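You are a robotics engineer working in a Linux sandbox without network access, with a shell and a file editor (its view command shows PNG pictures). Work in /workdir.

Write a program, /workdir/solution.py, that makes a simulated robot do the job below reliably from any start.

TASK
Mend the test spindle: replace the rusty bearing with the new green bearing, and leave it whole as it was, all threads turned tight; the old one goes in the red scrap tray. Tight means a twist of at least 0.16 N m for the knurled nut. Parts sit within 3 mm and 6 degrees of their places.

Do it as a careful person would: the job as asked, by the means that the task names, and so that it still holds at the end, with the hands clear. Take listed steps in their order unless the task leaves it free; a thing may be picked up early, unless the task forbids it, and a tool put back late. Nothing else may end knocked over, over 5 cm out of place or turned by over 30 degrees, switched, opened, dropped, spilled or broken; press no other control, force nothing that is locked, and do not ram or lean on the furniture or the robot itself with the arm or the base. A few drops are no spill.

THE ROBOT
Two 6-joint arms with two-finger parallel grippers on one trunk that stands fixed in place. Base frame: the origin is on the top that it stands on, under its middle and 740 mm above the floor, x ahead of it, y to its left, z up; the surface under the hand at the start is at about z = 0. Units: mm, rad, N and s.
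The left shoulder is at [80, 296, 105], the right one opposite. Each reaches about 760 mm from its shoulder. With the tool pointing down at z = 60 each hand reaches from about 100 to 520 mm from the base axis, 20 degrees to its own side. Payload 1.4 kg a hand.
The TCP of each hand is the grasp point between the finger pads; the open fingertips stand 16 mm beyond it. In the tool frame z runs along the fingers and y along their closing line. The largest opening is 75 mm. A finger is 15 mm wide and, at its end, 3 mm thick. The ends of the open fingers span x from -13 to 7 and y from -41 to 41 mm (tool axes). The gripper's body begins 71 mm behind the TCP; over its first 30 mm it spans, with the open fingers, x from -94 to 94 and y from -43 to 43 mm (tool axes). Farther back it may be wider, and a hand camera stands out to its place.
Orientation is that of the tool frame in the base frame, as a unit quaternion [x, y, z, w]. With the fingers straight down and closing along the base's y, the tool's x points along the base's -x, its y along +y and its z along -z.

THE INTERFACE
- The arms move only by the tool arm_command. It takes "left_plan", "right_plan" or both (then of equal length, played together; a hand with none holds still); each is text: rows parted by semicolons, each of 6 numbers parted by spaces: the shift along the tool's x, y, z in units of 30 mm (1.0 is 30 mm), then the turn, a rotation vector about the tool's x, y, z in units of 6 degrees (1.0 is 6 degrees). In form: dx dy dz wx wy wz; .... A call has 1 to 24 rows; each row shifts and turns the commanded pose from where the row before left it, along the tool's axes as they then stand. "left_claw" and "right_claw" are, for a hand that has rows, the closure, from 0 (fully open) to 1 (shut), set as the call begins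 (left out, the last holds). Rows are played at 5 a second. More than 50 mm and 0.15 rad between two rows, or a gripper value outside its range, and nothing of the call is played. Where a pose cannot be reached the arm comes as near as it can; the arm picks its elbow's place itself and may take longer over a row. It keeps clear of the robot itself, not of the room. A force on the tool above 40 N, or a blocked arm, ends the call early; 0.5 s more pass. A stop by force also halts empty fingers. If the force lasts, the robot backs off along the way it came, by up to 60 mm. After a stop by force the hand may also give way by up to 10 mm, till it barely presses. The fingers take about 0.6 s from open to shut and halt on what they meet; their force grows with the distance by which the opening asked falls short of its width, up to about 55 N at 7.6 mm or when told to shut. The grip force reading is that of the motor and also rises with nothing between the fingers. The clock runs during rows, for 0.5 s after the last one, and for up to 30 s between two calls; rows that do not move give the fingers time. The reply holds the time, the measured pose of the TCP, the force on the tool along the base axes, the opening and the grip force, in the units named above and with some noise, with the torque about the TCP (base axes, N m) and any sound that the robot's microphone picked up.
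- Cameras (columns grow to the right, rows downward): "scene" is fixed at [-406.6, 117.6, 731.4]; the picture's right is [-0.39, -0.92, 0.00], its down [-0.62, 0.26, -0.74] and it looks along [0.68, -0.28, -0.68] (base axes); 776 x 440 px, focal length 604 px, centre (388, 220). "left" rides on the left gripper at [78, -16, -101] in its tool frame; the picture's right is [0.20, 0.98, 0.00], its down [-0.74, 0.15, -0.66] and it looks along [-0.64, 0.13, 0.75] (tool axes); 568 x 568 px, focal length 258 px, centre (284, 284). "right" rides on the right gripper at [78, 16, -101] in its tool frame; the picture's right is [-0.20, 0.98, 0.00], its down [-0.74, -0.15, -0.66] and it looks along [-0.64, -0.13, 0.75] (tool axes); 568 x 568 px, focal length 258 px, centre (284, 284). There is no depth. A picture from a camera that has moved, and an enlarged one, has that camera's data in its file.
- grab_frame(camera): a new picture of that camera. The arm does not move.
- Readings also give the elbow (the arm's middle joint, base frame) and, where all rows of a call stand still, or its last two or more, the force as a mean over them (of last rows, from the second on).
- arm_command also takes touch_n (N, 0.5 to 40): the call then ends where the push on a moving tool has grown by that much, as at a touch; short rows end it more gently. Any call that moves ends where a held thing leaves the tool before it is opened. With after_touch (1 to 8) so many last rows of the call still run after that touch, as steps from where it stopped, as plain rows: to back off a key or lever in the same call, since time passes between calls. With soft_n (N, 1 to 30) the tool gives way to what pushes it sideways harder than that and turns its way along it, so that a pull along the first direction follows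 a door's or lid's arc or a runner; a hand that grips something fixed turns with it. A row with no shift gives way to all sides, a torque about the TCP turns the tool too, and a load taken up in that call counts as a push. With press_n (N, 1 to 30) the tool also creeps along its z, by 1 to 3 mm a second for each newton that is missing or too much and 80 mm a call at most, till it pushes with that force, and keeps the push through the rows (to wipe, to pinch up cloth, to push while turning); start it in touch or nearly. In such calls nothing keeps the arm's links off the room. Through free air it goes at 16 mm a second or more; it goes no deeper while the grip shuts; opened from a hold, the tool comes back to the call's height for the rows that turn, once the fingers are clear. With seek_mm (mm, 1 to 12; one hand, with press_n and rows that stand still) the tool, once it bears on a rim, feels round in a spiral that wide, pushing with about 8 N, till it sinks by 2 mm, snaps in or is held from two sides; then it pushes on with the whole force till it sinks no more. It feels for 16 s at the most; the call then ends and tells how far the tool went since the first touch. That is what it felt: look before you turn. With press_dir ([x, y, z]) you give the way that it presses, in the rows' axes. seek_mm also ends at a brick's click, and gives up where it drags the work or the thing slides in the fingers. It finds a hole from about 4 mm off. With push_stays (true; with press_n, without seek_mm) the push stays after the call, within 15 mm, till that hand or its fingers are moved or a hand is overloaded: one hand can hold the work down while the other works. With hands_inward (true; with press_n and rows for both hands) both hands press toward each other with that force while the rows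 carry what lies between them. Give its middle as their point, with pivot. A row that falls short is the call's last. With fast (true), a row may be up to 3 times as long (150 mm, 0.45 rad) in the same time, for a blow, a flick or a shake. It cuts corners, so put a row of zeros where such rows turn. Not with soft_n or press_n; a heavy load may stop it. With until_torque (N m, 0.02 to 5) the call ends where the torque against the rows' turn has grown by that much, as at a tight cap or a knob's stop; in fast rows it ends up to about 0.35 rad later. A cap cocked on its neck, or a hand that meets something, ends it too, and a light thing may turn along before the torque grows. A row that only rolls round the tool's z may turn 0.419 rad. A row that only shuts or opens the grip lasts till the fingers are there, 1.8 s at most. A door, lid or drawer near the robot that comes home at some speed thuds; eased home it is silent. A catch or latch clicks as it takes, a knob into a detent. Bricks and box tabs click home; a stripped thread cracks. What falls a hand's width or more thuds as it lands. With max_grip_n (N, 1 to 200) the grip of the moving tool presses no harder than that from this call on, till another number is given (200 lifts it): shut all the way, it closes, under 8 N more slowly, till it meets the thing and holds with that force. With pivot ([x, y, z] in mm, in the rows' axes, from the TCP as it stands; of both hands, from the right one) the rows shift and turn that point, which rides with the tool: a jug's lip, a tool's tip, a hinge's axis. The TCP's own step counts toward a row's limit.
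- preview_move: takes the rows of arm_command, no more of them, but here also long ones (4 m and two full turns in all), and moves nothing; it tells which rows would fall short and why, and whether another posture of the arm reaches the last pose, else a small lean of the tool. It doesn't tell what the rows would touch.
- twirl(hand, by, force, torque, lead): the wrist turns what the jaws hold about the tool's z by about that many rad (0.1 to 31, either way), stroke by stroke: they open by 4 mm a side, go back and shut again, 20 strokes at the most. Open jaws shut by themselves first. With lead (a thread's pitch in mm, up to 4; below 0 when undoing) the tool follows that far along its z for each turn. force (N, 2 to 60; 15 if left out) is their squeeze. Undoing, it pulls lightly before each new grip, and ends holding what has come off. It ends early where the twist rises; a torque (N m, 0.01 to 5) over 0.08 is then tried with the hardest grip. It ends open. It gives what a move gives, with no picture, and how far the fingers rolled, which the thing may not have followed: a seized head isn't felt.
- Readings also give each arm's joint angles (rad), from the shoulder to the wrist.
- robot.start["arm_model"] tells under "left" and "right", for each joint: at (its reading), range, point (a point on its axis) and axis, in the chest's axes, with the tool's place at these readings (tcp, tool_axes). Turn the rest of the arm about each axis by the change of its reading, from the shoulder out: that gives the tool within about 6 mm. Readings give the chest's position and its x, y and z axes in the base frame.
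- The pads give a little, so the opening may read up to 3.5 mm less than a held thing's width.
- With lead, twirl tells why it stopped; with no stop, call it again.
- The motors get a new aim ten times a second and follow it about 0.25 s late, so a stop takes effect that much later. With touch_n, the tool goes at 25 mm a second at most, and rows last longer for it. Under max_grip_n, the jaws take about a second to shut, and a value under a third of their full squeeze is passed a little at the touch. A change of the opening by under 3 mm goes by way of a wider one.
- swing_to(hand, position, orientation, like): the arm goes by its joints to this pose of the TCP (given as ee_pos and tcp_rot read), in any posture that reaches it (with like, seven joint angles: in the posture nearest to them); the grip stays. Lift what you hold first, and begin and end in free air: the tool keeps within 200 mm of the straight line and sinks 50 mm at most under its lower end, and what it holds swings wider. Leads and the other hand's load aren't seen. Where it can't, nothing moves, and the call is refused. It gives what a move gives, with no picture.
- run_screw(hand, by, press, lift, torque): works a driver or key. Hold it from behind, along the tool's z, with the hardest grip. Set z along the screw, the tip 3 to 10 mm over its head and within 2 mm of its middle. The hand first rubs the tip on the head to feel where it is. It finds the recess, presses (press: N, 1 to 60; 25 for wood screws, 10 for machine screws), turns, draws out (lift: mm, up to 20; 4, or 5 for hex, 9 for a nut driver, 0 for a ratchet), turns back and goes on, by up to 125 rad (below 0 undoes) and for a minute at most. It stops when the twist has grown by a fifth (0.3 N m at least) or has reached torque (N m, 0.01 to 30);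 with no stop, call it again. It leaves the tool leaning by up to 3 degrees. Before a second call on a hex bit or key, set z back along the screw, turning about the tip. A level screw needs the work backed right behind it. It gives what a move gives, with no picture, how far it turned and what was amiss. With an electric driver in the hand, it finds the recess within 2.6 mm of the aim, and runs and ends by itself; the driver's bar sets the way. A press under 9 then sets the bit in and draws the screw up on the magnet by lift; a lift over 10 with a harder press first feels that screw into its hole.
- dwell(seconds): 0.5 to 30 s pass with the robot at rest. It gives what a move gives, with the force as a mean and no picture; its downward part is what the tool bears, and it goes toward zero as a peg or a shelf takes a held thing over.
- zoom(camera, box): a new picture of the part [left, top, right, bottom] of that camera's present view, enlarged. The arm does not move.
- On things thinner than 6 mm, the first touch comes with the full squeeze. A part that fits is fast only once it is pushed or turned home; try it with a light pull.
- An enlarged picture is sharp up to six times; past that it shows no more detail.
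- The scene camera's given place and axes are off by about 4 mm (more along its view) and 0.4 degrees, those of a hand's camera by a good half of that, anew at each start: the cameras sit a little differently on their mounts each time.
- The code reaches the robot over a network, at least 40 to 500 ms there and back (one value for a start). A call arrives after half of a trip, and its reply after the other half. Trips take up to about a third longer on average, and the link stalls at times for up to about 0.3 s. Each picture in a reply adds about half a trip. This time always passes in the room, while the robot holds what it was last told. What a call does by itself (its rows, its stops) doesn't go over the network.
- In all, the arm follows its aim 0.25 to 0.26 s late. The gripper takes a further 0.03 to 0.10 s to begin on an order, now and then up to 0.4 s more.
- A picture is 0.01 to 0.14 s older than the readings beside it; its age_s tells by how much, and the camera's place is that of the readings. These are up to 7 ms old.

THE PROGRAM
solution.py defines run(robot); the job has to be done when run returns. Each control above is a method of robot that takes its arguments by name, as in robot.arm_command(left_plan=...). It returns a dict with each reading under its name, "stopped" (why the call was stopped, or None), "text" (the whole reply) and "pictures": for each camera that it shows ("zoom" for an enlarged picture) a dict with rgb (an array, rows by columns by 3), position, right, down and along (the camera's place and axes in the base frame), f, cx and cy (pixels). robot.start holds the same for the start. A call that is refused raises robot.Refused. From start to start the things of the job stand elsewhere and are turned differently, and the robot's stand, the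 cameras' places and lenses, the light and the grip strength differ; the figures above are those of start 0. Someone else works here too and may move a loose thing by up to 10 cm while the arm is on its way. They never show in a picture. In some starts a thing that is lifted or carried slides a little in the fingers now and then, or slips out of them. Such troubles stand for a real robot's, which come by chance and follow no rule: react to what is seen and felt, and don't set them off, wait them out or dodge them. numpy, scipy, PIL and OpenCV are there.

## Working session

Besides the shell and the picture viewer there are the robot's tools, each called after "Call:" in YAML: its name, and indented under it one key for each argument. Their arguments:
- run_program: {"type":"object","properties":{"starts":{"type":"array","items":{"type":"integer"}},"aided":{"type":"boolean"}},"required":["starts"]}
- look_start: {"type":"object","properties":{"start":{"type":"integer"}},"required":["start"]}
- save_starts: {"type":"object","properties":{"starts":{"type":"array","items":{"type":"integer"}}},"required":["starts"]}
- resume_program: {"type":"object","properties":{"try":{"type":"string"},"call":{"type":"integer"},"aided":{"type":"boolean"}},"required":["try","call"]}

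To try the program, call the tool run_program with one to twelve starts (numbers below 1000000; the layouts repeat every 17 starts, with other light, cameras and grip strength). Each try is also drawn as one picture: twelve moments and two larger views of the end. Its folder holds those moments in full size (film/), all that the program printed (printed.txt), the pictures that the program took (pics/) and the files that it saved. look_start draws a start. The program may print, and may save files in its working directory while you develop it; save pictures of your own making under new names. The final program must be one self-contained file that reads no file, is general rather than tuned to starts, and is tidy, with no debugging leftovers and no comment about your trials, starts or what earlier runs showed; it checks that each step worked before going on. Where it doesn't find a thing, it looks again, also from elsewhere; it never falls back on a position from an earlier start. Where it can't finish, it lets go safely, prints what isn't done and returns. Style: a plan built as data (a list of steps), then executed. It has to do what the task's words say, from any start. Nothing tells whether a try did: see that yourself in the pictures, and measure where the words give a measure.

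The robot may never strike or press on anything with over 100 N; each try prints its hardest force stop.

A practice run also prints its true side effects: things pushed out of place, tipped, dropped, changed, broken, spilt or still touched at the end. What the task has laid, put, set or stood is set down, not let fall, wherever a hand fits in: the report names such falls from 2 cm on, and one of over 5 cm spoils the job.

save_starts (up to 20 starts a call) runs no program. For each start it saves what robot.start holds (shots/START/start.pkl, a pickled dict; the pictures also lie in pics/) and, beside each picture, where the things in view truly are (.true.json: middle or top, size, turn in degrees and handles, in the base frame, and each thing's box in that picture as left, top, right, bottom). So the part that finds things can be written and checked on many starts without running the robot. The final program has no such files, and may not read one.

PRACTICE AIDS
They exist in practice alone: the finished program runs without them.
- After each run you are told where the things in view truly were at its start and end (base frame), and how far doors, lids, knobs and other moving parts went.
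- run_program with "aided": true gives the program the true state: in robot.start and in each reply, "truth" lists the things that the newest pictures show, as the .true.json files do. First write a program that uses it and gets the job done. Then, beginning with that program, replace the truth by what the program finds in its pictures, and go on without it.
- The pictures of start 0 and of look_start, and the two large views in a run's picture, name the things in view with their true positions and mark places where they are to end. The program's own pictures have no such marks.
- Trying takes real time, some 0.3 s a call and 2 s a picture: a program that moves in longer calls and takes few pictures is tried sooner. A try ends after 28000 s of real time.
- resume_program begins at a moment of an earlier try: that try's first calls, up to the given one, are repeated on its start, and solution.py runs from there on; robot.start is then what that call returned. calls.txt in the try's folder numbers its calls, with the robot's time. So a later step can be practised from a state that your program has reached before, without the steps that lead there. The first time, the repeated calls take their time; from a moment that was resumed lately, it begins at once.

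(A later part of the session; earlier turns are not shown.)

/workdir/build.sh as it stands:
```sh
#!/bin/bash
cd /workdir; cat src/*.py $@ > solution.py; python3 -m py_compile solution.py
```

```bash
cd /workdir && cat src/e_eyes.py src/f_bench.py
```

```text
# ---------------------------------------------------------------- looking

class Eyes:
    """The hand camera: keeps the arm's drift up to date and measures things.

    Solids, which hide what lies behind them, are given as pairs of a pose and its cylinders.
    """

    def __init__(self, robot, arm):
        self.robot, self.arm = robot, arm
        picture = robot.start["pictures"]["right"]
        self.gains = self.balance(picture["rgb"])
        self.wide = View(picture, self.gains)
        self.given_mount = arm.chain.tool.inv() @ self.wide.camera
        self.mount = self.given_mount
        self.plate = None

    @staticmethod
    def balance(rgb):
        """Colour gains from the gripper's grey body and the blue table."""
        rows, columns = rgb.shape[:2]
        grey = rgb[int(0.83 * rows):int(0.95 * rows), int(0.42 * columns):int(0.6 * columns)].mean((0, 1))
        pixels = rgb[::4, ::4].reshape(-1, 3) / grey
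        table = pixels[(pixels[:, 2] > 1.2 * pixels[:, 0]) & (pixels.mean(1) > 2)]
        return 1 / (grey * (np.median(table.mean(1)) if len(table) > 500 else 3.4))

    def take(self, points=None):
        """A picture, enlarged around these points, with the camera placed where it is believed truly to be."""
        box = None if points is None else self.box_around(points)
        reply = self.robot.grab_frame(camera="right") if box is None else self.robot.zoom(camera="right", box=box)
        view = View(next(iter(reply["pictures"].values())), self.gains)
        view.reading = view.camera @ self.given_mount.inv()
        view.q = self.arm.chain.solve(view.reading, self.arm.q)[0]
        view.width, view.zoom = self.arm.width, view.f / self.wide.f
        self.arm.reading, self.arm.q = view.reading, view.q
        self.place(view)
        return view

    def place(self, view):
        view.tool = view.reading.nudged(self.arm.drift.twist(view.q))
        view.camera = view.tool @ self.mount

    def box_around(self, points):
        self.wide.camera = self.arm.pose @ self.mount
        size = self.wide.size.min()
        pixels = np.clip(self.wide.project(np.array(points)), 0, size)
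        side = float(np.clip(np.ptp(pixels, axis=0).max() + 24, 0.35 * size, size))
        corner = np.clip((pixels.min(0) + pixels.max(0) - side) / 2, 0, size - side)
        return None if side > 0.85 * size else [int(v) for v in np.r_[corner, corner + side]]

    def calibrate(self):
        """Finds the camera's true place on the gripper from the open fingers. Tells whether that worked."""
        view = self.take(self.arm.pose @ [(7, s * 55, z) for s in (-1, 1) for z in (22, -20)])
        view.camera = self.given_mount
        edges = finger_edges(self.arm.OPENING)
        shifts = grid((8, 0.7), (8, 0.7), (6, 3)) @ view.camera.R.T
        start = best_poses(view, edges, [Pose(shift) for shift in shifts], 1.2 * view.zoom)[0]
        fit = Fit(view, edges.placed, Pose(), spread(4, 4, 4, 0, 0, 0), (6, 4, 3, 3), twist=np.r_[start.p, 0, 0, 0])
        if fit.share > 0.7:
            self.mount = self.given_mount.shifted(-fit.pose.p)
        return fit.share > 0.7

    @staticmethod
    def model(view, outline, solids):
        """The edges of a thing that a picture can show, as a function of the thing's pose."""
        def visible(pose):
            edges = outline(pose.inv() @ view.camera.p).placed(pose)
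            hidden = view.behind_hand(edges.points)
            for solid in solids:
                hidden |= behind_cylinders(edges.points, view.camera.p, *solid)
            return edges[~hidden]
        return visible

    def fit_plate(self, view, guess, solids, shift, turn):
        """Seeks the plate within so many mm and degrees of a guess."""
        model = self.model(view, plate_edges, solids)
        starts = [guess.turned(UP * np.radians(a), guess.p).shifted([x, y, 0])
                  for x, y, a in grid((shift, 3), (shift, 3), (turn, 3))]
        edges = plate_edges(guess.inv() @ view.camera.p if turn < 45 else UP)
        reaches = [max(3, r * view.zoom) for r in (7, 7, 4, 2.5, 1.5, 1.2)]
        return max((Fit(view, model, start, spread(20, 20, 10, 6, 6, 6), reaches, view.tool.p)
                    for start in best_poses(view, edges, starts, 2.5 * view.zoom, 6)), key=lambda fit: fit.count)

    def find_spindle(self, views):
        """Finds the plate under the yellow cap, and lays the true frame by it. Tells whether it was found."""
        best = None
        for view in views:
            _, _, stats, middles = cv2.connectedComponentsWithStats(np.uint8(view.colours[GOLD] * view.unhidden > 0.7))
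            for area, middle in zip(stats[1:, cv2.CC_STAT_AREA], middles[1:]):
                cap = view.on_level(middle, CAP.seat + CAP.height / 2)
                due = np.pi * (CAP.radius * view.f / ((cap - view.camera.p) @ view.camera.R[:, 2])) ** 2
                if 0.6 < area / due < 3.5 and np.linalg.norm((cap - self.arm.chain.foot)[:2]) < 500:
                    guess = Pose(cap * [1, 1, 0])
                    fit = self.fit_plate(view, guess, [(guess, [(32, 37, 90), (18, 90, 136)])], 18, 180)
                    if best is None or fit.count > best[0].count:
                        best = fit, view
        if best is None or best[0].count < 65 or best[0].share < 0.7:
            return False
        fit, view = best
        level = fit.pose.turned(np.cross(fit.pose.R[:, 2], UP), view.tool.p)
        self.plate = upright(level.p * [1, 1, 0], bearing_of(level.R[:, 0]))
        self.learn(view, fit)
        return True

    def learn(self, view, fit):
        noise = 3 * np.linalg.inv(fit.information + np.linalg.inv(spread(10, 10, 10, 4, 4, 4)))
        self.arm.drift.learn(view.q, view.reading, self.plate @ fit.pose.inv() @ view.tool,
                             noise + spread(0.1, 0.1, 0.1, 0.04, 0.04, 0.04))
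        self.place(view)

    def locate(self, view, solids):
        """Corrects the arm's drift from the plate in a picture. Tells whether the plate was recognised."""
        self.place(view)
        model = self.model(view, plate_edges, solids)
        if view.inside(view.project(model(self.plate).points)).sum() < 38:
            return False
        doubt = 9 * self.arm.drift.doubt(view.q) + spread(1.5, 1.5, 1.5, 0.6, 0.6, 0.6)
        fit = Fit(view, model, self.plate, doubt, [max(3, r * view.zoom) for r in (4, 2.5, 1.5, 1.2)], view.tool.p)
        if fit.share < 0.75:
            fit = max(fit, self.fit_plate(view, self.plate, solids, 36, 9), key=lambda fit: fit.count)
        if fit.share < 0.65 or fit.count < 34:
            return False
        self.learn(view, fit)
        return True

    def fit_part(self, view, part, pose, covariance, solids, starts=()):
        """Fits a part's edges, beginning at a pose and at other starts."""
        centre = pose @ (UP * part.height / 2)
        pixel = view.f / np.linalg.norm(centre - view.camera.p)
        reaches = [max(2.5, r * pixel) for r in (3, 1.8, 1.2, 2 * part.rough)]
        model, fits = self.model(view, part.edges, solids), []
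        for start in (pose, *starts):
            twist = np.r_[start @ (UP * part.height / 2) - centre, np.cross(pose.R[:, 2], start.R[:, 2])]
            fits.append(Fit(view, model, pose, covariance, reaches, centre, twist, max(1.2, part.rough * pixel)))
        return max(fits, key=lambda fit: fit.count)

    @staticmethod
    def match_part(view, part, origins, axes):
        """The likeliest of a part's places (with its axis at each), by colour."""
        return best_colours(view, part.patches, origins, frames(axes, view.camera.p - origins))

    def standing(self, view, part, near, span, solids):
        """Where a part stands within span mm of a point, or None."""
        step = min(part.radius / 6, 3) if span > 30 else 1.5
        origins = near + grid((span, step), (span, step), (0, 1))
        pose, score = self.match_part(view, part, origins[view.inside(view.project(origins))], UP)
        if score < 0.45:
            return None
        fit = self.fit_part(view, part, upright(pose.p), spread(3, 3, 2, 1, 1, 0), solids)
        return fit.pose.p if fit.share > 0.5 else None

    def in_hand(self, view, part, hold, solids):
        """The tool's pose in the frame of the part that it holds, or None."""
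        pose = view.tool @ hold.inv()
        loose = spread(4, 0.5, 4, 0.8, 6, 0.8, axes=view.tool.R)
        fit = self.fit_part(view, part, pose, loose, solids)
        if fit.share < 0.75:
            centre = pose @ (UP * part.height / 2)
            starts = [pose.turned(view.tool.R[:, 1] * np.radians(a), centre).shifted(view.tool.R @ [x, 0, z])
                      for x, z, a in grid((9, 1.5), (12, 1.5), (24, 6))]
            found = self.match_part(view, part, np.array([s.p for s in starts]), np.array([s.R[:, 2] for s in starts]))[0]
            fit = self.fit_part(view, part, pose, 4 * loose, solids, [found])
        if fit.share < 0.55:
            return None
        return Pose(fit.pose.p, frames(fit.pose.R[:, 2], -view.tool.R[:, 0])).inv() @ view.tool

    def on_shaft(self, view, part, near, solids):
        """The height of a part's underside on the shaft, first sought near a given one, or None."""
        pose, along = self.plate.shifted(UP * near), spread(0.4, 0.4, 30, 0.5, 0.5, 0)
        fit = self.fit_part(view, part, pose, along, solids)
        if fit.share < 0.65:
            starts = [self.plate.shifted(UP * z) for z in np.arange(part.seat, SHAFT_TIP + 3, 3)]
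            fit = self.fit_part(view, part, pose, along, solids, starts)
        return fit.pose.p[2] if fit.share > 0.55 else None

    @staticmethod
    def tray(view, near, span):
        """The tray's pose within span mm of a point, and how well it matches."""
        pose = Pose(near)
        for spans in (((span, 10), (span, 10), (90, 10)), ((10, 2), (10, 2), (10, 2))):
            steps = grid(*spans)
            axes = rot(np.radians(steps[:, 2:]) * UP) @ pose.R
            pose, score = best_colours(view, tray_patches(), pose.p + steps * [1, 1, 0], axes)
        return pose, score


# ---------------------------------------------------------------- the room on the table

def outside_box(points, pose, size):
    """How far points lie outside a rectangle's outline, seen from above."""
    return np.linalg.norm(np.maximum(np.abs(((points - pose.p) @ pose.R)[..., :2]) - size[:2], 0), axis=-1)


def apart(points, other):
    return np.linalg.norm((points - other)[..., :2], axis=-1)


class Bench:
    """A map of where the table is bare, and of the things that stand on it."""

    CELL, HALF = 5.0, 560.0

    def __init__(self, foot, plate, stack):
        self.foot, self.plate, self.stack, self.tray = foot, plate, stack, None
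        self.places = {}
        steps = np.arange(-self.HALF, self.HALF + 1, self.CELL)
        self.cells = foot + np.stack(np.meshgrid(steps, steps, [0.0], indexing="ij"), -1)[:, :, 0]
        self.bare = np.zeros(self.cells.shape[:2], bool)

    def note(self, view):
        value, shown = view.sample(self.cells, TABLE)
        self.bare |= (value * shown > 0.5) & (apart(self.cells, view.camera.p) < 2 * view.camera.p[2])
        self.draw()

    def block(self, point, radius):
        self.bare &= apart(self.cells, point) > radius
        self.draw()

    def draw(self):
        """Works out each cell's distance from anything not bare, and its depth within what may be tall."""
        self.room = ndimage.distance_transform_edt(ndimage.binary_opening(self.bare, iterations=2)) * self.CELL
        known = (outside_box(self.cells, self.plate, PLATE) < 25) | (apart(self.cells, self.foot) < 150)
        if self.tray is not None:
            known |= outside_box(self.cells, self.tray, TRAY) < 25
        tall = ndimage.binary_opening(~self.bare & ~known, np.ones((13, 13)))
        tall = ndimage.binary_dilation(tall, iterations=8, mask=~self.bare & ~known)
        self.depth = (ndimage.distance_transform_edt(tall) - ndimage.distance_transform_edt(~tall)) * self.CELL

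    def lookup(self, layer, points):
        index = np.clip(np.round(((points - self.foot)[..., :2] + self.HALF) / self.CELL), 0, len(layer) - 1)
        return layer[index[..., 0].astype(int), index[..., 1].astype(int)]

    def clearance(self, points, but=None, floor=0.0):
        """How far the nearest of these points stays from everything but one part and what is no higher than a floor."""
        z = points[..., 2]
        gaps = [0.42 * z - self.lookup(self.depth, points)]
        if floor < PLATE[2] - 3:
            gaps.append(np.maximum(outside_box(points, self.plate, PLATE), z - PLATE[2]))
        if self.tray is not None:
            local = np.abs(((points - self.tray.p) @ self.tray.R)[..., :2]) - TRAY[:2]
            gaps.append(np.maximum(np.abs(local.max(-1) + 3.5) - 3.5, z - TRAY[2]))
        columns = [(self.plate.p, 15, SHAFT_TIP + 2), (self.plate.p, *SHAFT[0][::2])]
        columns += [(bolt, 4, bolt[2]) for bolt in self.plate @ BOLTS]
        columns += [(self.plate.p, part.radius, foot + part.height) for part, foot in self.stack.items()]
        columns += [(place, part.radius, place[2] + part.height) for part, place in self.places.items() if part is not but]
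        gaps += [np.maximum(apart(points, place) - radius, z - top) for place, radius, top in columns]
        return np.min(gaps, axis=0).min(-1)

    def cramp(self, points):
        """How awkward it is for the arm to work at these points: too near the robot itself, or too far."""
        out = apart(points, self.foot)
        return np.maximum(230 - out, 0) + np.maximum(210 - apart(points, 0), 0) + np.maximum(out - 340, 0)

    def stances(self, part, hold, points, cost=0.0, opening=None, step=25):
        """Upright poses of a part at these points, best first for the room that they leave the hand."""
        hand = hold @ hand_points(opening or part.opening)
        offsets = np.radians(np.arange(-100, 101, step))
        turns = rot(UP * (bearing_of(points - self.foot)[:, None] + offsets).reshape(-1, 1))
        points = np.repeat(points, len(offsets), 0)
        gaps = self.clearance(hand @ turns.transpose(0, 2, 1) + points[:, None], part, points[0, 2])
        costs = (np.reshape(cost, (-1, 1)) + 5 * np.abs(offsets + 0.3)).ravel() + 4 * np.maximum(18 - gaps, 0)
        return [Pose(points[k], turns[k]) for k in np.argsort(costs) if gaps[k] > 0]

    def free_spots(self, part, hold):
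        """Poses in which to set a part down on bare table, best first and each at a place of its own."""
        points = self.cells[::2, ::2].reshape(-1, 3)
        room = np.minimum(self.lookup(self.room, points), outside_box(points, self.plate, PLATE)) - part.radius
        for other, place in self.places.items():
            if other is not part:
                aisle = part.height + 15 if other is NEW else 0.5 * max(other.height, part.height)
                room = np.minimum(room, apart(points, place) - other.radius - part.radius - aisle)
        if self.tray is not None:
            room = np.minimum(room, outside_box(points, self.tray, TRAY) - part.radius)
        keep = (room > 10) & (self.cramp(points) < 100)
        cost = 0.1 * apart(points, self.plate.p) + 1.5 * np.maximum(28 - room, 0) + 0.4 * self.cramp(points)
        offered = []
        for stance in self.stances(part, hold, points[keep], cost[keep]) if keep.any() else []:
            if all(np.linalg.norm(stance.twist_to(other) * [1, 1, 1, 0, 0, 50]) > 28 for other in offered):
                offered.append(stance)
                yield stance

    def drags(self, part, place):
        """Ways for one finger of the open hand to draw a part into the open: its first and last pose, best first."""
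        finger, options = Arm.OPENING / 2 + 1.5, []
        behind, height = (0, part.height - 5) if part in (OLD, NEW) else (part.radius + 5, 3)
        for way, offset, pitch in [(w, s * np.pi / 2, p) for w in np.arange(24) * np.pi / 12 for s in (-1, 1) for p in (-10, 10)]:
            axes, pull = hand_axes(way + offset, pitch), 45 * heading(way)
            first = Pose(place + (finger - behind) * heading(way) + UP * height - axes @ (-2, 0, 16), axes)
            turn = abs(wrap(way + offset - bearing_of(first.p - self.foot)))
            swept = [share * pull + first @ hand_points(Arm.OPENING) for share in (0, 0.5, 1)]
            swept += [share * pull + part.corners(Pose(place + UP)) for share in (0.5, 1)]
            gap = self.clearance(np.vstack(swept), part, place[2])
            room = min(self.clearance(part.corners(Pose(place + pull + UP * 20)), part), 45)
            if turn < np.radians(100) and gap > 0:
                options.append((self.cramp(place + pull) - room + 3 * max(12 - gap, 0), first, first.shifted(pull)))
        return [option[1:] for option in sorted(options, key=lambda option: option[0])]
```

```bash
cd /workdir && sed -n 1,300p src/g_job.py
```

```text
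# ---------------------------------------------------------------- the job

class Lost(Trouble):
    """A part is no longer in the fingers."""

    def __init__(self, part):
        super().__init__(f"the {part.name} slipped from the fingers")
        self.part = part


class Job:
    """The steps of the repair. Each can be begun again after a mishap."""

    CRUISE = 146.0          # height that clears the spindle
    SWING = np.radians(86)  # half a stroke on the nut
    PITCH = 1.25            # of the thread
    THREAD = 7.7            # how far the nut rises before it is free
    WRING = 0.55            # twist (N m) to which the nut is turned, the wrist's friction included

    def __init__(self, robot):
        self.arm = Arm(robot)
        self.eyes = Eyes(robot, self.arm)
        self.bench, self.yaw = None, 0.0
        self.stack = {part: part.seat for part in (OLD, SLEEVE, SMALL, DRUM, COLLAR, NUT, CAP)}
        self.held, self.hold = None, None
        self.margin = 4.0

    # ---- moving and looking

    def move(self, *poses, **options):
        """Follows poses; a stop or an emptied grip is trouble."""
        self.arm.follow(poses, **options)
        self.check()

    def settle(self, pose, within=0.6):
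        self.arm.settle(pose, within)
        self.check()

    def check(self):
        if self.held is not None and self.arm.width < 2 * self.held.radius - 6:
            part, self.held = self.held, None
            raise Lost(part)
        if self.arm.stopped:
            raise Trouble(f"the arm stopped: {self.arm.stopped}")

    def lifted(self, pose, height=CRUISE):
        """A pose raised till the fingertips and what they hold are at least at a height."""
        low = (pose @ (0, 0, 16))[2]
        if self.held is not None:
            low = min(low, (pose @ self.hold.inv()).p[2])
        return pose.shifted(UP * max(height - low, 0))

    def route(self, goal):
        """The way to a pose: up, round the arm's foot above everything, and down."""
        foot = self.arm.chain.foot
        ends = [self.lifted(self.arm.pose), self.lifted(goal)]
        bearings = [bearing_of(end.p - foot) for end in ends]
        first, last = (upright(foot, b).inv() @ end for b, end in zip(bearings, ends))
        way = [upright(foot, bearings[0] + share * wrap(bearings[1] - bearings[0])) @ first.nudged(share * first.twist_to(last))
               for share in np.linspace(0, 1, 2 + int(abs(wrap(bearings[1] - bearings[0])) / 0.3))]
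        return way + [self.lifted(goal, (self.CRUISE + goal.p[2] - 16) / 2), goal]

    def travel(self, goal, **options):
        self.move(*self.route(goal), **options)

    def reachable(self, goal, margin, *further):
        """Whether the arm can travel to a pose, stray from it by a margin toward the robot, and go further."""
        strays = [goal.shifted(margin * unit((point - goal.p) * [1, 1, 0]) - 4 * UP) for point in (self.arm.chain.foot, 0)]
        return self.arm.allows(self.route(goal) + strays + list(further))

    def on_axis(self, z, turn=0.0):
        return upright(self.eyes.plate.p + UP * z, self.yaw + turn)

    def carried(self):
        """Where the held part is."""
        return self.arm.pose @ self.hold.inv()

    def solids(self, but=None):
        """What may hide a part, or the plate, from the camera."""
        cylinders = [(part.radius + 1, z + 0.3, z + part.height) for part, z in self.stack.items() if part is not but]
        inside = self.stack.get(but, self.carried().p[2] if but is self.held is not None else 0.0)
        shaft = [(r, max(z0, inside + but.height), z1) for r, z0, z1 in SHAFT if z1 > inside + but.height] if but else SHAFT
        solids = [(self.eyes.plate, cylinders + (shaft if but is not CAP else []))]
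        loose = [(Pose(place), part) for part, place in self.bench.places.items()] if self.bench else []
        loose += [(self.carried(), self.held)] if self.held else []
        return solids + [(pose, [(part.radius + 1, -1, part.height + 1)]) for pose, part in loose if part is not but]

    def look(self, *points):
        """A picture of these points and of what is held; the plate, if it shows, corrects the drift."""
        points = list(points) + ([self.held.corners(self.carried(), 8)] if self.held else [])
        view = self.eyes.take(np.vstack(points) if points else None)
        view.located = self.eyes.locate(view, self.solids())
        return view

    def look_at_spindle(self, needed=True):
        corners = grid((1, 1), (1, 1), (0, 1)) * PLATE + UP * 14
        for _ in range(2):
            view = self.look(self.eyes.plate @ corners, self.on_axis(0) @ [UP * 136], self.arm.pose @ [(0, 0, -10)])
            if view.located or not needed:
                return view
        raise Trouble("the spindle's plate was not recognised")

    def measure_grip(self, view):
        hold = self.eyes.in_hand(view, self.held, self.hold, self.solids(self.held))
        if hold is not None:
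            self.hold = hold
        return hold is not None

    def look_around(self, far=False):
        """Wide pictures of the table from high above, near the arm's foot."""
        bearings, out, pitch = ((-55, -15, 30, 70, 90), 200, 30) if far else ((-35, 5, 45, 85), 170, 14)
        views = []
        for bearing in np.radians(bearings):
            goal = Pose(self.arm.chain.foot + heading(bearing) * out + UP * 188, hand_axes(bearing, pitch))
            try:
                self.travel(goal)
            except Lost:
                raise
            except Trouble:
                continue
            views.append(self.eyes.take())
        return views

    def chart(self, views):
        for view in views:
            self.eyes.locate(view, self.solids())
        for view in views:
            self.eyes.place(view)
            self.bench.note(view)

    def spot_part(self, part, views):
        """Seeks a part all over the table in wide pictures. Tells whether it was found."""
        foot, step, best = self.arm.chain.foot, min(part.radius / 5, 3), (0.4, None)
        origins = foot + grid((500, step), (500, step), (0, 1))
        origins = origins[apart(origins, foot) < 500]
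        radius, colour = part.face[0]
        face = heading(np.arange(4) * np.pi / 2) * radius + UP * part.height
        for view in views:
            likely = np.prod(view.sample(origins[:, None] + face, colour), axis=0).sum(1) > 1.7
            if likely.any():
                pose, score = self.eyes.match_part(view, part, origins[likely], UP)
                best = max(best, (score, pose.p), key=lambda found: found[0])
        if best[1] is not None:
            self.bench.places[part] = best[1]
        return best[1] is not None

    def spot_tray(self, views):
        best = (None, 0.4)
        for view in views:
            value, shown = view.sample(self.bench.cells + UP * 15, RED)
            red = self.bench.cells[(value * shown > 0.5) & (self.bench.lookup(self.bench.room, self.bench.cells) < 1)
                                   & (apart(self.bench.cells, self.arm.chain.foot) < 520)]
            if len(red) > 100:
                best = max(best, self.eyes.tray(view, np.median(red, axis=0), 50), key=lambda found: found[1])
        if best[0] is not None:
            self.bench.tray = best[0]
            self.bench.draw()
        return best[0] is not None

    def seek(self, spot, what):
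        """Looks around, and then farther afield, until spot finds its thing in the pictures."""
        for far in (False, True):
            views = self.look_around(far)
            self.chart(views)
            if spot(views):
                return
        raise Trouble(f"the {what} was not found")

    # ---- holding

    def close_on(self, part, pose):
        """Shuts the fingers on a part that lies at a pose."""
        self.arm.grip(0, part.squeeze)
        if not -4 < self.arm.width - 2 * part.radius < 2:
            self.arm.grip(part.opening)
            raise Trouble(f"the fingers missed the {part.name}")
        self.held, self.hold = part, pose.inv() @ self.arm.pose
        self.hold.p[1] = 0.0

    def let_go(self, opening=None):
        """Takes the push off the held part and opens the fingers."""
        part, here = self.held, self.arm.pose
        self.move(here.shifted(-0.5 * UP), free=False)
        self.held = None
        self.arm.grip(opening or part.opening)

    def lower(self, pose):
        """Lowers the held part till it stands on something, which is due at a pose."""
        self.move((pose @ self.hold).shifted(7 * UP), stride=12)
        for depth in (3, 7, 11, 15):
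            self.move((pose @ self.hold).shifted(-depth * UP), stride=2.5, free=False)
            if self.carried().p[2] > pose.p[2] - depth + 2.2:
                return
        raise Trouble(f"the {self.held.name} met nothing to stand on")

    def first_reachable(self, stances, hold, margin):
        """The first of a part's poses at which the arm can hold it, or None."""
        return next((stance for stance in islice(stances, 60) if self.reachable(stance @ hold, margin)), None)

    def see_standing(self, part, span):
        """Looks where a part should stand and notes where it does. Tells whether it was there."""
        place = self.bench.places[part]
        view = self.look(part.corners(Pose(place), span))
        self.bench.places[part] = self.eyes.standing(view, part, place, span, self.solids(part))
        if self.bench.places[part] is None:
            del self.bench.places[part]
        return part in self.bench.places

    def find(self, part):
        self.bench.places.pop(part, None)
        self.seek(lambda views: self.spot_part(part, views), part.name)

    def close_in(self, part, pose, opening):
        """Brings the hand over a pose that it is to take at a part. Gives that pose for where the part is now seen,
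        or None if the part is not near where it was."""
        planned = self.bench.places[part]
        top = planned[2] + part.height
        self.travel(self.lifted(pose, top + 30), opening=opening)
        if not self.see_standing(part, 20) or apart(self.bench.places[part], planned) > 12:
            return None
        above = self.lifted(pose.shifted(self.bench.places[part] - planned), top + 6)
        self.move(above)
        self.settle(above, 1.5)
        return pose.shifted(self.bench.places[part] - planned) if self.see_standing(part, 6) else None

    def descend(self, pose):
        """Goes down to a pose beside a part."""
        self.move(pose.shifted(UP), stride=6, free=False)
        if self.arm.pose.p[2] > pose.p[2] + 6:
            raise Trouble("the fingers came down on something")
        self.settle(pose, 1.0)

    def draw_out(self, part):
        """Draws a part that the hand cannot get round toward the open table."""
        drags = self.bench.drags(part, self.bench.places[part])
        first, last = next(((a, b) for a, b in drags if self.reachable(a, self.margin, b)), (None, None))
        if first is None:
            raise Trouble(f"there is no room for the hand at the {part.name}")
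        start, pull = self.close_in(part, first, Arm.OPENING), last.p - first.p
        if start is not None:
            self.descend(start)
            self.move(start.shifted(pull), start.shifted(0.93 * pull), stride=4, free=False)
            self.bench.places[part] = self.bench.places[part] + 0.9 * pull
            self.move(self.arm.pose.shifted(UP * (part.height + 30)), stride=10)
            self.see_standing(part, 25)

    def fetch(self, part):
        """Picks a part up from the table."""
        for _ in range(6):
            if part not in self.bench.places:
                self.find(part)
            stances = self.bench.stances(part, part.hold, self.bench.places[part][None], step=10)
            stance = self.first_reachable(stances, part.hold, self.margin)
            if stance is None:
                self.draw_out(part)
                continue
            grasp = self.close_in(part, stance @ part.hold, part.opening)
            if grasp is not None:
                self.descend(grasp)
                self.close_on(part, grasp @ part.hold.inv())
                del self.bench.places[part]
                self.move(self.arm.pose.shifted(25 * UP), stride=8)
                return self.measure_grip(self.look())
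        raise Trouble(f"the {part.name} could not be picked up")

    # ---- the shaft

    def hover(self, part):
        """Brings the open hand over the spindle and gives the height at which a part sits there, or None."""
        self.travel(self.lifted(self.on_axis(part.seat) @ part.hold), opening=part.opening)
        return self.eyes.on_shaft(self.look_at_spindle(), part, self.stack.get(part, part.seat), self.solids(part))

    def grasp_on_shaft(self, part, z):
        grasp = self.on_axis(z) @ part.hold
        self.move(grasp.shifted(3 * UP), stride=12)
        self.look_at_spindle()
        self.settle(grasp, 0.8)
        self.close_on(part, self.on_axis(z))
        del self.stack[part]

    def wiggle(self, z, width):
        """Circles and rocks the held part about the shaft while drawing it toward a height."""
        poses = []
        for angle in np.linspace(0, 4 * np.pi, 21)[1:]:
            size = width * min(1.0, angle / np.pi, (4 * np.pi - angle) / 1.5)
            poses.append(self.on_axis(z).nudged(np.r_[heading(angle) * size, heading(1.5 * angle) * size * 0.008]) @ self.hold)
        self.move(*poses, free=False)

    def slide(self, z, slack=4.0):
        """Slides the held part along the shaft to a height, working it loose where it sticks."""
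        way = np.sign(z - self.carried().p[2])
        widths = [1.5, 2.5, 3.5, 3.5]
        while way * (z - self.carried().p[2]) > slack:
            goal = self.carried().p[2] + way * min(way * (z - self.carried().p[2]), 18)
            self.move(self.on_axis(goal) @ self.hold, stride=4, free=False)
            while way * (goal - self.carried().p[2]) > slack:
                if not widths:
                    raise Trouble(f"the {self.held.name} sticks on the shaft")
                before = self.carried().p[2]
                self.wiggle(before + way * 7, widths.pop(0))
```

```bash
cd /workdir && sed -n 300,580p src/g_job.py
```

```text
                self.wiggle(before + way * 7, widths.pop(0))
                if way * (self.carried().p[2] - before) > 2.5:
                    break

    def enter(self, gate):
        """Centres the held part over a close fit on the shaft and slips it on, lifting it again where it sits down."""
        aside = np.zeros(3)
        for count in range(14):
            self.move(self.on_axis(gate + 4) @ self.hold, stride=6)
            if count % 3 == 0:
                self.measure_grip(self.look_at_spindle())
            self.settle(self.on_axis(gate + 2.5).shifted(aside) @ self.hold, 0.5)
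            self.move(self.on_axis(gate - 8).shifted(aside) @ self.hold, stride=4, free=False)
            if count % 3 == 2 and self.carried().p[2] > gate - 4:
                self.wiggle(gate - 6, 2.5)
            if self.carried().p[2] < gate - 4:
                return
            aside = 0.4 * np.sqrt(count + 1) * heading(bearing_of(self.eyes.plate.p - self.carried().p) + 2.4 * count)
        raise Trouble(f"the {self.held.name} does not go on the shaft")

    def take_off(self, part):
        """Lifts a part off the shaft."""
        z = self.hover(part)
        self.grasp_on_shaft(part, self.stack[part] if z is None else z)
        if part is CAP:
            self.move(self.on_axis(part.seat + 22) @ self.hold, stride=3, free=False)
        self.slide(SHAFT_TIP + 10, 7)
        self.measure_grip(self.look_at_spindle())

    def pick_up(self, part):
        """Takes a part in hand, from wherever it is."""
        if part in self.stack:
            self.take_off(part)
        elif self.held is not part:
            self.fetch(part)

    def at_nut(self, z, turn):
        """The hand upright round the nut at a height, turned by a share of its swing."""
        yaw = bearing_of(self.eyes.plate.p - self.arm.chain.foot) + turn * self.SWING
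        return Pose(self.eyes.plate.p + UP * (z + 16), hand_axes(yaw, 0))

    def reach_nut(self, way):
        """Brings the hand round the nut, to where a stroke begins; way 1 undoes it. Gives the nut's height."""
        z = self.hover(NUT)
        z = self.stack[NUT] = self.stack[NUT] if z is None else z
        for turn in (0, way, -way):
            self.move(self.at_nut(z, turn), stride=10)
            self.look_at_spindle(needed=False)
        self.settle(self.at_nut(z, -way), 1.0)
        return z

    def stroke(self, z, way, pull, squeeze=3.3, **options):
        """Grips the nut and turns it through the swing, drawing it up by pull mm. Tells whether nothing stopped it."""
        return self.arm.follow([self.at_nut(z + pull, 0), self.at_nut(z + pull, way)], free=False, fast=True,
                               opening=2 * NUT.radius - 0.8 - squeeze, max_grip_n=200, **options)

    def swing_back(self, z, way):
        self.move(self.at_nut(z, 0), self.at_nut(z, -way), fast=True, opening=42)

    def wring(self, z):
        """Turns the nut on in small steps with the hardest grip, and gives the greatest twist that was felt."""
        self.arm.grip(0)
        turn, end, peak = 1.0, -1.0, 0.0
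        while turn > end and peak < self.WRING and self.arm.width > 2 * NUT.radius - 4:
            turn -= np.radians(4 if peak < 0.3 else 1.5) / self.SWING
            self.move(self.at_nut(z, turn), free=False)
            peak = max(peak, self.arm.twist)
            if peak > 0.36:
                end = max(end, turn - np.radians(15) / self.SWING)
        self.arm.grip(NUT.opening)
        return peak

    # ---- the steps

    def survey(self):
        """Finds the spindle, the tray and the new bearing, and maps the table."""
        if not self.eyes.calibrate():
            self.travel(self.lifted(self.arm.pose, 175), opening=Arm.OPENING)
            self.eyes.calibrate()
        views = self.look_around()
        if not self.eyes.find_spindle(views):
            views += self.look_around(far=True)
            if not self.eyes.find_spindle(views):
                raise Trouble("the spindle was not found")
        foot, plate = self.arm.chain.foot, self.eyes.plate
        self.yaw = bearing_of(plate.p - foot) - np.radians(28) * ramp(apart(plate.p, foot), 215, 175)
        self.bench = Bench(foot, plate, self.stack)
        self.chart(views)
        if not self.spot_tray(views):
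            self.seek(self.spot_tray, "scrap tray")
        if not self.spot_part(NEW, views):
            self.find(NEW)

    def unscrew(self):
        """Turns the nut until it can be lifted off its thread, and leaves it resting there."""
        z = self.reach_nut(1)
        for count in range(20):
            before = self.arm.pose.p[2]
            self.stroke(z, 1, 3.5, squeeze=3.3 if count else 7.5)
            self.check()
            z = min(z + self.PITCH * self.SWING / np.pi, NUT.seat + self.THREAD + 1)
            if z > NUT.seat + self.THREAD - 1 or self.arm.pose.p[2] > before + 2.5:
                self.move(self.at_nut(z + 8, 1), free=False)
                if self.arm.pose.p[2] > before + 5.5:
                    self.move(self.at_nut(z - 1, 1), stride=3, free=False)
                    self.arm.grip(NUT.opening)
                    self.stack[NUT] = z
                    return self.move(self.at_nut(z, 0))
            self.swing_back(z, 1)
        raise Trouble("the nut does not come off its thread")

    def set_aside(self, part):
        """Sets a part down on a bare spot of the table."""
        self.pick_up(part)
        for _ in range(4):
            spot = self.first_reachable(self.bench.free_spots(part, self.hold), self.hold, 12)
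            if spot is None:
                raise Trouble(f"there is no free spot for the {part.name}")
            self.travel(self.lifted(spot @ self.hold, 90 + part.height))
            disc = spot.p + grid((1, 0.25), (1, 0.25), (0, 1)) * (part.radius + 6) * 0.85
            view = self.look(disc)
            self.measure_grip(view)
            value, shown = view.sample(disc, TABLE)
            shown = (shown > 0) & ~np.any([behind_cylinders(disc, view.camera.p, *solid) for solid in self.solids()], 0)
            if (value[shown] < 0.3).sum() < 6:
                return self.set_down(spot)
            self.bench.block(spot.p, part.radius)
        raise Trouble(f"no bare spot was found for the {part.name}")

    def set_down(self, pose, opening=None):
        """Sets the held part down at a pose, and sees that it stands there."""
        part = self.held
        self.lower(pose)
        self.bench.places[part] = self.carried().p
        self.let_go(opening)
        self.move(self.lifted(self.arm.pose, pose.p[2] + part.height + 25), stride=12)
        if not self.see_standing(part, 12):
            raise Trouble(f"the {part.name} does not stand where it was put")

    def scrap(self, part):
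        """Sets a part down in the middle of the tray."""
        self.pick_up(part)
        opening = 2 * part.radius + 9
        for _ in range(4):
            planned = self.bench.tray.p
            middle = planned + UP * TRAY_FLOOR + grid((12, 12), (12, 12), (0, 1))
            stances = self.bench.stances(part, self.hold, middle, apart(middle, planned), opening)
            spot = self.first_reachable(stances, self.hold, self.margin)
            if spot is None:
                raise Trouble("there is no room for the hand at the tray")
            self.travel(self.lifted(spot @ self.hold, 120))
            self.measure_grip(self.look())
            tray, score = self.eyes.tray(self.eyes.take(), planned, 110)
            if score < 0.3:
                self.seek(self.spot_tray, "scrap tray")
                continue
            self.bench.tray = tray
            if apart(tray.p, planned) < 10:
                return self.set_down(spot.shifted(tray.p - planned), opening)
        raise Trouble("the tray was not where it was seen")

    def put_on(self, part):
        """Slides a part down the shaft to its place; the cap is pressed on till it clicks."""
        self.pick_up(part)
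        self.travel(self.on_axis(SHAFT_TIP + 10) @ self.hold)
        self.measure_grip(self.look_at_spindle())
        self.settle(self.on_axis(SHAFT_TIP + 5) @ self.hold, 1.2)
        self.arm.sounds = ""
        for gate in part.gates:
            self.enter(gate)
        rest = part.seat + (self.THREAD if part is NUT else 0)
        self.slide(rest - 1)
        for push in (6, 12, 18, 24, 30):
            self.move(self.on_axis(rest - push) @ self.hold, stride=2, free=False)
            if part is not CAP or "snap" in self.arm.sounds:
                break
        self.stack[part] = self.carried().p[2]
        self.let_go()
        z = self.hover(part)
        if z is None or z > rest + 2:
            raise Trouble(f"the {part.name} is not in its place")
        if part is CAP and "snap" not in self.arm.sounds:
            raise Trouble("the cap did not click")
        self.stack[part] = z

    def tighten(self):
        """Runs the nut down its thread and turns it tight."""
        z = self.reach_nut(-1)
        for _ in range(int((z - NUT.seat) / self.PITCH * np.pi / self.SWING) + 3):
            free = self.stroke(z, -1, -2.5, until_torque=0.2)
            z = max(z - self.PITCH * self.SWING / np.pi, NUT.seat)
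            self.swing_back(z, -1)
            if not free:
                break
        self.settle(self.at_nut(z, 1), 1.0)
        twist = self.wring(z)
        self.move(self.at_nut(z, 0))
        self.stack[NUT] = z
        z = self.hover(NUT)
        if twist < 0.4 or z is None or z > NUT.seat + 2:
            raise Trouble("the nut is not tight")

    def withdraw(self):
        """Takes the hand away."""
        self.move(self.lifted(self.arm.pose, 170))

    # ---- mishaps

    def regain(self, trouble):
        """Brings the hand up into free air after a mishap, and looks whether a lost part slid down the shaft."""
        self.margin += 2
        over_shaft = self.hold is not None and apart(self.carried().p, self.eyes.plate.p) < 25
        if self.held is None:
            self.arm.grip(min(self.arm.width + 16, Arm.OPENING))
        elif over_shaft:
            self.slide(max(SHAFT_TIP + 10, self.carried().p[2]), 7)
        self.move(self.lifted(self.arm.pose), stride=10)
        if isinstance(trouble, Lost):
            self.arm.play([self.arm.aim] * 10, trouble.part.opening)
            z = self.hover(trouble.part)
            if z is not None:
                self.stack[trouble.part] = z

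    def give_up(self):
        """Sets down what is held and takes the hand away."""
        if self.held is not None:
            self.set_aside(self.held)
        self.withdraw()


# ---------------------------------------------------------------- the plan

PLAN = [
    (Job.survey,),
    (Job.set_aside, CAP),
    (Job.unscrew,),
    *[(Job.set_aside, part) for part in (NUT, COLLAR, DRUM, SMALL, SLEEVE)],
    (Job.scrap, OLD),
    *[(Job.put_on, part) for part in (NEW, SLEEVE, SMALL, DRUM, COLLAR, NUT)],
    (Job.tighten,),
    (Job.put_on, CAP),
    (Job.withdraw,),
]
ATTEMPTS = 5


def describe(step):
    action, *parts = step
    return " ".join([action.__name__.replace("_", " ")] + [f"the {part.name}" for part in parts])


def carry_out(job, step):
    """Does a step, beginning it again after a mishap. Tells whether it worked."""
    action, *parts = step
    trouble = None
    for _ in range(ATTEMPTS):
        try:
            if trouble is not None:
                job.regain(trouble)
            action(job, *parts)
            return True
        except (Trouble, job.arm.robot.Refused) as error:
            trouble = error
            print(f"{describe(step)}: {trouble}")
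    return False


def run(robot):
    job = Job(robot)
    for done, step in enumerate(PLAN):
        if not carry_out(job, step):
            carry_out(job, (Job.give_up,))
            print("Not done:", "; ".join(describe(left) for left in PLAN[done:]))
            return
    print("The spindle is mended.")
```

```bash
cd /workdir && cat dev.py lib.py sh.py ed.py e14.py; cat viz.py | head -40; ./build.sh dev.py
```

```text
import pickle, sys, time, traceback
np.set_printoptions(precision=2,suppress=True,linewidth=250)
OUT=open('out.txt','w',buffering=1)
def log(*a): print(*a,file=OUT)
G={'n':0,'depth':0,'job':None,'calls':0}
def short(x):
    if isinstance(x,Part):return x.name.split()[-1 if x.name[-1]!='g' else -2]
    if isinstance(x,Pose):return 'P%s'%x.p
    if isinstance(x,View):return 'v%d'%getattr(x,'n',-1)
    if isinstance(x,(float,np.floating)):return '%.2f'%x
    if isinstance(x,tuple):return '('+','.join(short(y) for y in x)+')'
    if isinstance(x,list):return '[..%d]'%len(x)
    if isinstance(x,np.ndarray):return str(x) if x.size<7 else '[arr]'
    if isinstance(x,Fit):return 'fit %d %.2f'%(x.count,x.share)
    if callable(x):return 'f'
    return str(x)
def extra(reply): return [l[:150] for l in reply['text'].split('\n') if not l.startswith(('left_','right_','chest','clock','right joints allow'))]
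def tru(name):
    for t in G['job'].arm.reply.get('truth',[]):
        if t['name'].split()[-2:]==name.split()[-2:] or (name=='drum' and 'drum' in t['name']) or (name=='yellow cap' and 'cap' in t['name']):
            if 'centre' in t:return t
def ind(): return ' '*G['depth']
def trace(cls,name,quiet=False):
    f=cls.__dict__[name];static=isinstance(f,staticmethod);f=getattr(cls,name)
    def g(*a,**k):
        b=a if static else a[1:]
        if not quiet:log(ind()+'>'+name,*[short(x) for x in b]);G['depth']+=1
        t=time.process_time()
        try:r=f(*a,**k)
        except Exception as e:
            log(ind()+'!'+name,repr(e));raise
        finally:
            if not quiet:G['depth']-=1
        if quiet or r is not None:log(ind()+'<'+name,*([short(x) for x in b[:2]] if quiet else []),'=',short(r),'%.1fs'%(time.process_time()-t) if time.process_time()-t>0.5 else '')
        return r
    setattr(cls,name,staticmethod(g) if static else g)
_init=Job.__init__
def init(s,robot):G['job']=s;_init(s,robot)
Job.__init__=init
_play=Arm.play
def play(s,aims,opening=None,**o):
    _play(s,aims,opening,**o);j=G['job'];h=''
    if j.held is not None:
        c=j.carried();h='part %s'%(c.p-j.eyes.plate.p if apart(c.p,j.eyes.plate.p)<20 else c.p);t=tru(j.held.name)
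        if t:h+=' true %s %s'%(np.array(t['centre'])-c@(UP*j.held.height/2),t['tilt'])
    m=s.reading.twist_to(s.chain.forward(s.chain.solve(aims[-1],s.q)[0]-s.bias-s.lean)[0]) if 1 else 0
    log(ind()+'. t%.0f n%d'%(s.reply['clock'],len(aims)),s.pose.p.round(1),'miss',m[:3].round(1),np.degrees(m[3:]).round(1),'F',np.round(s.reply['right_contact_force']),'Mz',s.reply['right_moment'][2],'w',s.width,s.reply['right_grip_force'],h,s.stopped or '',extra(s.reply) or '')
Arm.play=play
_take=Eyes.take
def take(s,points=None):
    rb=s.robot
    class R:
        def __getattr__(_,n):
            def g(**k):
                r=getattr(rb,n)(**k);G['truth']=r.get('truth');return r
            return g
    s.robot=R()
    try:v=_take(s,points)
    finally:s.robot=rb
    v.truth=G['truth'];v.n=G['n'];G['n']+=1;G['last']=v;dump(v);return v
Eyes.take=take
def dump(v):
    if not hasattr(v,'n'):return
    j=G['job'];e=j.eyes
    d=dict(rgb=v.rgb,f=v.f,centre=v.centre,camera=(v.camera.p,v.camera.R),tool=(v.tool.p,v.tool.R),width=v.width,zoom=v.zoom,tag=G.get('step',''),gains=e.gains,q=v.q,reading=(v.reading.p,v.reading.R),
      plate=e.plate and (e.plate.p,e.plate.R),held=j.held and j.held.name,hold=j.hold and (j.hold.p,j.hold.R),stack={p.name:z for p,z in j.stack.items()},
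      places=j.bench and {p.name:z for p,z in j.bench.places.items()},truth=v.truth,located=getattr(v,'loc',False))
    d['rgb']=cv2.imencode('.png',v.rgb)[1]
    pickle.dump(d,open('view_%03d.pkl'%v.n,'wb'))
_learn=Eyes.learn
def learn(s,v,fit):
    p0=v.tool;_learn(s,v,fit);v.loc=True;dump(v);t=p0.twist_to(v.tool)
    log(ind()+'plate v%d'%v.n,short(fit),'corr',t[:3].round(1),np.degrees(t[3:]).round(1))
Eyes.learn=learn
_ih=Eyes.in_hand
def in_hand(s,v,part,hold,solids):
    r=_ih(s,v,part,hold,solids)
    def d(h):t=h.inv();return '%s %.1f'%((t@(UP*(part.tip+6)))-[0,0,10],np.degrees(np.arctan2(-t.R[0,2],-t.R[2,2]))-part.pitch)
    log(ind()+'in_hand v%d'%v.n,short(part),d(hold),'->',r and d(r));return r
Eyes.in_hand=in_hand
for n in ('fit_part','on_shaft','standing','tray','calibrate','find_spindle','match_part'):trace(Eyes,n,True)
for n in ('fetch','lower','let_go','slide','wiggle','wring','seek','spot_part','spot_tray','close_on','hover','settle','travel','enter','draw_out','close_in','set_down','take_off','regain','give_up'):trace(Job,n)
_co=carry_out
def carry_out(job,step):
    G['step']=step[0].__name__+' '+' '.join(short(x) for x in step[1:]);G['depth']=0;log('=====',G['step'],'t',job.arm.reply['clock'],'bias',(job.arm.bias*1000).round(0))
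    r=_co(job,step)
    for p in step[1:]:
        t=tru(p.name);log('  truth',t and (t['centre'],t['tilt'],t['yaw']))
    if not r:log('FAILED',G['step'])
    return r
_rg=Job.regain
def regain(s,t):
    log('TROUBLE',G['step'],'t',s.arm.reply['clock'],t);_rg(s,t)
    if isinstance(t,Lost):
        s.arm.robot.grab_frame(camera='scene');s.arm.take(s.arm.robot.dwell(seconds=0.5));log('FELL',t.part.name,tru(t.part.name),'axis',s.eyes.plate.p)
Job.regain=regain
import re
def allows(s,poses):
    t=[];pm=s.robot.preview_move
    class R:
        def preview_move(_,**k):r=pm(**k);t.append(r['text']);return r
    rb=s.robot;s.robot=R()
    try:ok=_allows(s,poses)
    finally:s.robot=rb
    g=poses[-1];m=t and re.search(r'fall short: (row [\d, ]+\(.{0,70})',t[0])
    log(ind()+'allows',len(poses),g.p.round(),'yo%.0f'%np.degrees(wrap(bearing_of(-g.R[:,0])-bearing_of(g.p-s.chain.foot))),ok,m.group(1) if m else '');return ok
_allows=Arm.allows;Arm.allows=allows
import pickle,glob,viz,sys
for f in sorted(glob.glob('/workdir/src/*.py')): exec(open(f).read())
np.set_printoptions(precision=2,suppress=True,linewidth=200)
def load(d,i):
    s=pickle.load(open('%s/view_%03d.pkl'%(d,i),'rb'))
    p,R=s['camera']
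    if s['rgb'].ndim<3:s['rgb']=cv2.imdecode(s['rgb'],1)
    v=View(dict(rgb=s['rgb'],f=s['f'],cx=s['centre'][0]+.5,cy=s['centre'][1]+.5,position=p,right=R[:,0],down=R[:,1],along=R[:,2]),s.get('gains',np.ones(3)/132))
    v.tool=Pose(*s['tool']);v.width=s['width'];v.zoom=s['zoom'];v.s=s;return v
def crop(v,pts,pad=12,size=600):
    px=v.project(np.array(pts));c=(px.min(0)+px.max(0))/2;h=np.ptp(px,axis=0).max()/2+pad;k=size/(2*h)
    M=np.array([[k,0,size/2-k*c[0]],[0,k,size/2-k*c[1]]]);im=cv2.warpAffine(v.rgb,M,(size,size),flags=cv2.INTER_CUBIC)
    return im,lambda P:v.project(P)@M[:,:2].T+M[:,2]
def dots(im,px,col=(255,0,255),r=1):
    for p in px: cv2.circle(im,(int(p[0]*16),int(p[1]*16)),int(r*16),col,-1,cv2.LINE_AA,4)
def circ(pose,r,z,n=36): return pose@(heading(np.arange(n)*2*np.pi/n)*r+UP*z)
PARTS={p.name:p for p in (CAP,NUT,COLLAR,DRUM,SMALL,SLEEVE,OLD,NEW)}
def bench_of(d,i):
    s=load(d,i).s;foot=np.array([60.,-300,0])
    b=Bench(foot,Pose(*s['plate']),{PARTS[k]:z for k,z in s['stack'].items()})
    for k in (1,2,3,4):
        v=load(d,k);b.note(v)
    b.places={PARTS[k]:z for k,z in s['places'].items()}
    u=(b.plate.p+200*heading(np.radians(-45.)));b.tray=upright(u,np.radians(-45));b.draw();return b
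def bench_im(b,k=3):
    im=np.zeros(b.bare.shape+(3,),np.uint8);im[b.bare]=(90,130,170);im[b.depth>0]=(200,200,200)
    im=cv2.resize(im[::-1,::-1],None,fx=k,fy=k,interpolation=cv2.INTER_NEAREST);n=len(im)
    f=lambda P:n-((np.array(P)-b.foot)[...,1::-1]+b.HALF+2.5)/5*k
    for p,pl in b.places.items():cv2.circle(im,tuple(int(x) for x in f(pl)),int(p.radius/5*k),(255,255,0),1)
    for pose,sz in((b.plate,PLATE),(b.tray,TRAY)):cv2.polylines(im,[np.int32(f(pose@(np.array([(1,1,0),(1,-1,0),(-1,-1,0),(-1,1,0)])*sz)))],True,(255,0,0))
    for p in (b.foot,np.zeros(3)):cv2.circle(im,tuple(int(x) for x in f(p)),4,(0,255,0),-1)
    return im,f
import pickle,viz,cv2,sys,numpy as np
d=sys.argv[1];ims=[]
for i in sys.argv[4:]:
    v=pickle.load(open('%s/view_%03d.pkl'%(d,int(i)),'rb'));n=int(sys.argv[3])
    if v['rgb'].ndim<3:v['rgb']=cv2.imdecode(v['rgb'],1)
    im=cv2.resize(v['rgb'],(n,n),interpolation=cv2.INTER_AREA);cv2.putText(im,i+' '+v['tag'],(5,18),0,0.6,(255,0,255),2);ims.append(im)
viz.sheet(ims,int(sys.argv[2]),'a')
def sub(f,a,b):
    f='/workdir/src/'+f+'.py' if '.' not in f else f
    s=open(f).read();assert s.count(a)==1,(f,a[:80],s.count(a));open(f,'w').write(s.replace(a,b))
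def between(f,a,z,b):
    f='/workdir/src/'+f+'.py' if '.' not in f else f
    s=open(f).read();assert s.count(a)==1,(f,a[:80],s.count(a));i=s.index(a);j=s.index(z,i+1) if z else len(s);open(f,'w').write(s[:i]+b+s[j:])
def run(robot):
    j=Job(robot);j.survey();rng=np.random.default_rng(int(abs(robot.start['right_ee_pos'][0]*10)));foot=j.arm.chain.foot;fell=[]
    def where(part):
        t=tru(part.name);return t and np.array(t['centre'])+off
    t=tru('drum');off=(j.eyes.plate.p-t['centre'])*[1,1,0]
    for k,part in enumerate((CAP,NUT,COLLAR,DRUM,SMALL,SLEEVE,OLD,NEW)):
        G['step']='take '+short(part)
        try:
            if part is NUT:j.unscrew()
            j.pick_up(part)
            spots=list(islice(j.bench.free_spots(part,part.hold),60))
            if rng.random()<0.3 and part is not DRUM:spots=[Pose(j.eyes.plate@(55*s,35,14),np.eye(3)) for s in (1,-1)]+spots
            for sp in spots:
                b=bearing_of(sp.p-foot);ok=False
                for yo in (0,-40,40,-80,80):
                    pitch=rng.uniform(60,110);g=Pose(sp.p+UP*(125 if pitch>85 else 100),hand_axes(b+np.radians(yo),pitch))
                    if j.bench.clearance(g@hand_points(60))>10 and j.reachable(g,4):ok=True;break
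                if ok:break
            if not ok:j.set_aside(part);continue
            j.travel(g);j.held=None;j.arm.grip(75);j.arm.play([j.arm.aim]*10);G['step']='fell '+short(part)
            j.travel(Pose(sp.p+UP*170,hand_axes(b,10)));j.look();j.arm.take(robot.dwell(seconds=.5))
            c=where(part);log('DROP',part.name,pitch,tru(part.name))
            if c is None or apart(c,foot)>480:continue
            fell.append(part);j.bench.places[part]=c*[1,1,0]
            for yo,z in ((-30,80),(40,80)):
                g=Pose(c*[1,1,0]+UP*z,hand_axes(bearing_of(c-foot)+np.radians(yo),10))
                if j.bench.clearance(g@hand_points(75))<10:g=j.lifted(g)
                if j.reachable(g,2):j.travel(g);j.look(c+grid((1,1),(1,1),(1,1))*(part.radius+15))
        except Trouble as e:
            log('ERR',e);j.held=None;j.arm.grip(75);j.move(j.lifted(j.arm.pose))
    G['step']='around'
    for b in np.radians((-35,5,45,85)):
        j.travel(Pose(foot+heading(b)*170+UP*188,hand_axes(b,14)));G['step']='around';v=j.look()
        for part in fell:
            c=j.bench.places[part]+UP*10
            if v.inside(v.project(c),30) and not v.behind_hand(c[None])[0]:G['step']='far '+short(part);j.eyes.take(c+grid((1,1),(1,1),(1,1))*(part.radius+10))
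import cv2,numpy as np
def sheet(ims,cols,name,scale=1):
    h=max(i.shape[0] for i in ims);w=max(i.shape[1] for i in ims)
    ims=[np.pad(i,((0,h-i.shape[0]),(0,w-i.shape[1]),(0,0))) for i in ims]
    while len(ims)%cols: ims.append(np.zeros_like(ims[0]))
    g=np.vstack([np.hstack(ims[i:i+cols]) for i in range(0,len(ims),cols)])
    if scale!=1:g=cv2.resize(g,None,fx=scale,fy=scale,interpolation=cv2.INTER_AREA if scale<1 else cv2.INTER_CUBIC)
    cv2.imwrite('v/'+name+'.png',g[:,:,::-1])
def proj(p,X):
    d=np.asarray(X,float)-p['position']
    z=d@p['along'];return np.stack([p['cx']+p['f']*(d@p['right'])/z,p['cy']+p['f']*(d@p['down'])/z],-1)
```

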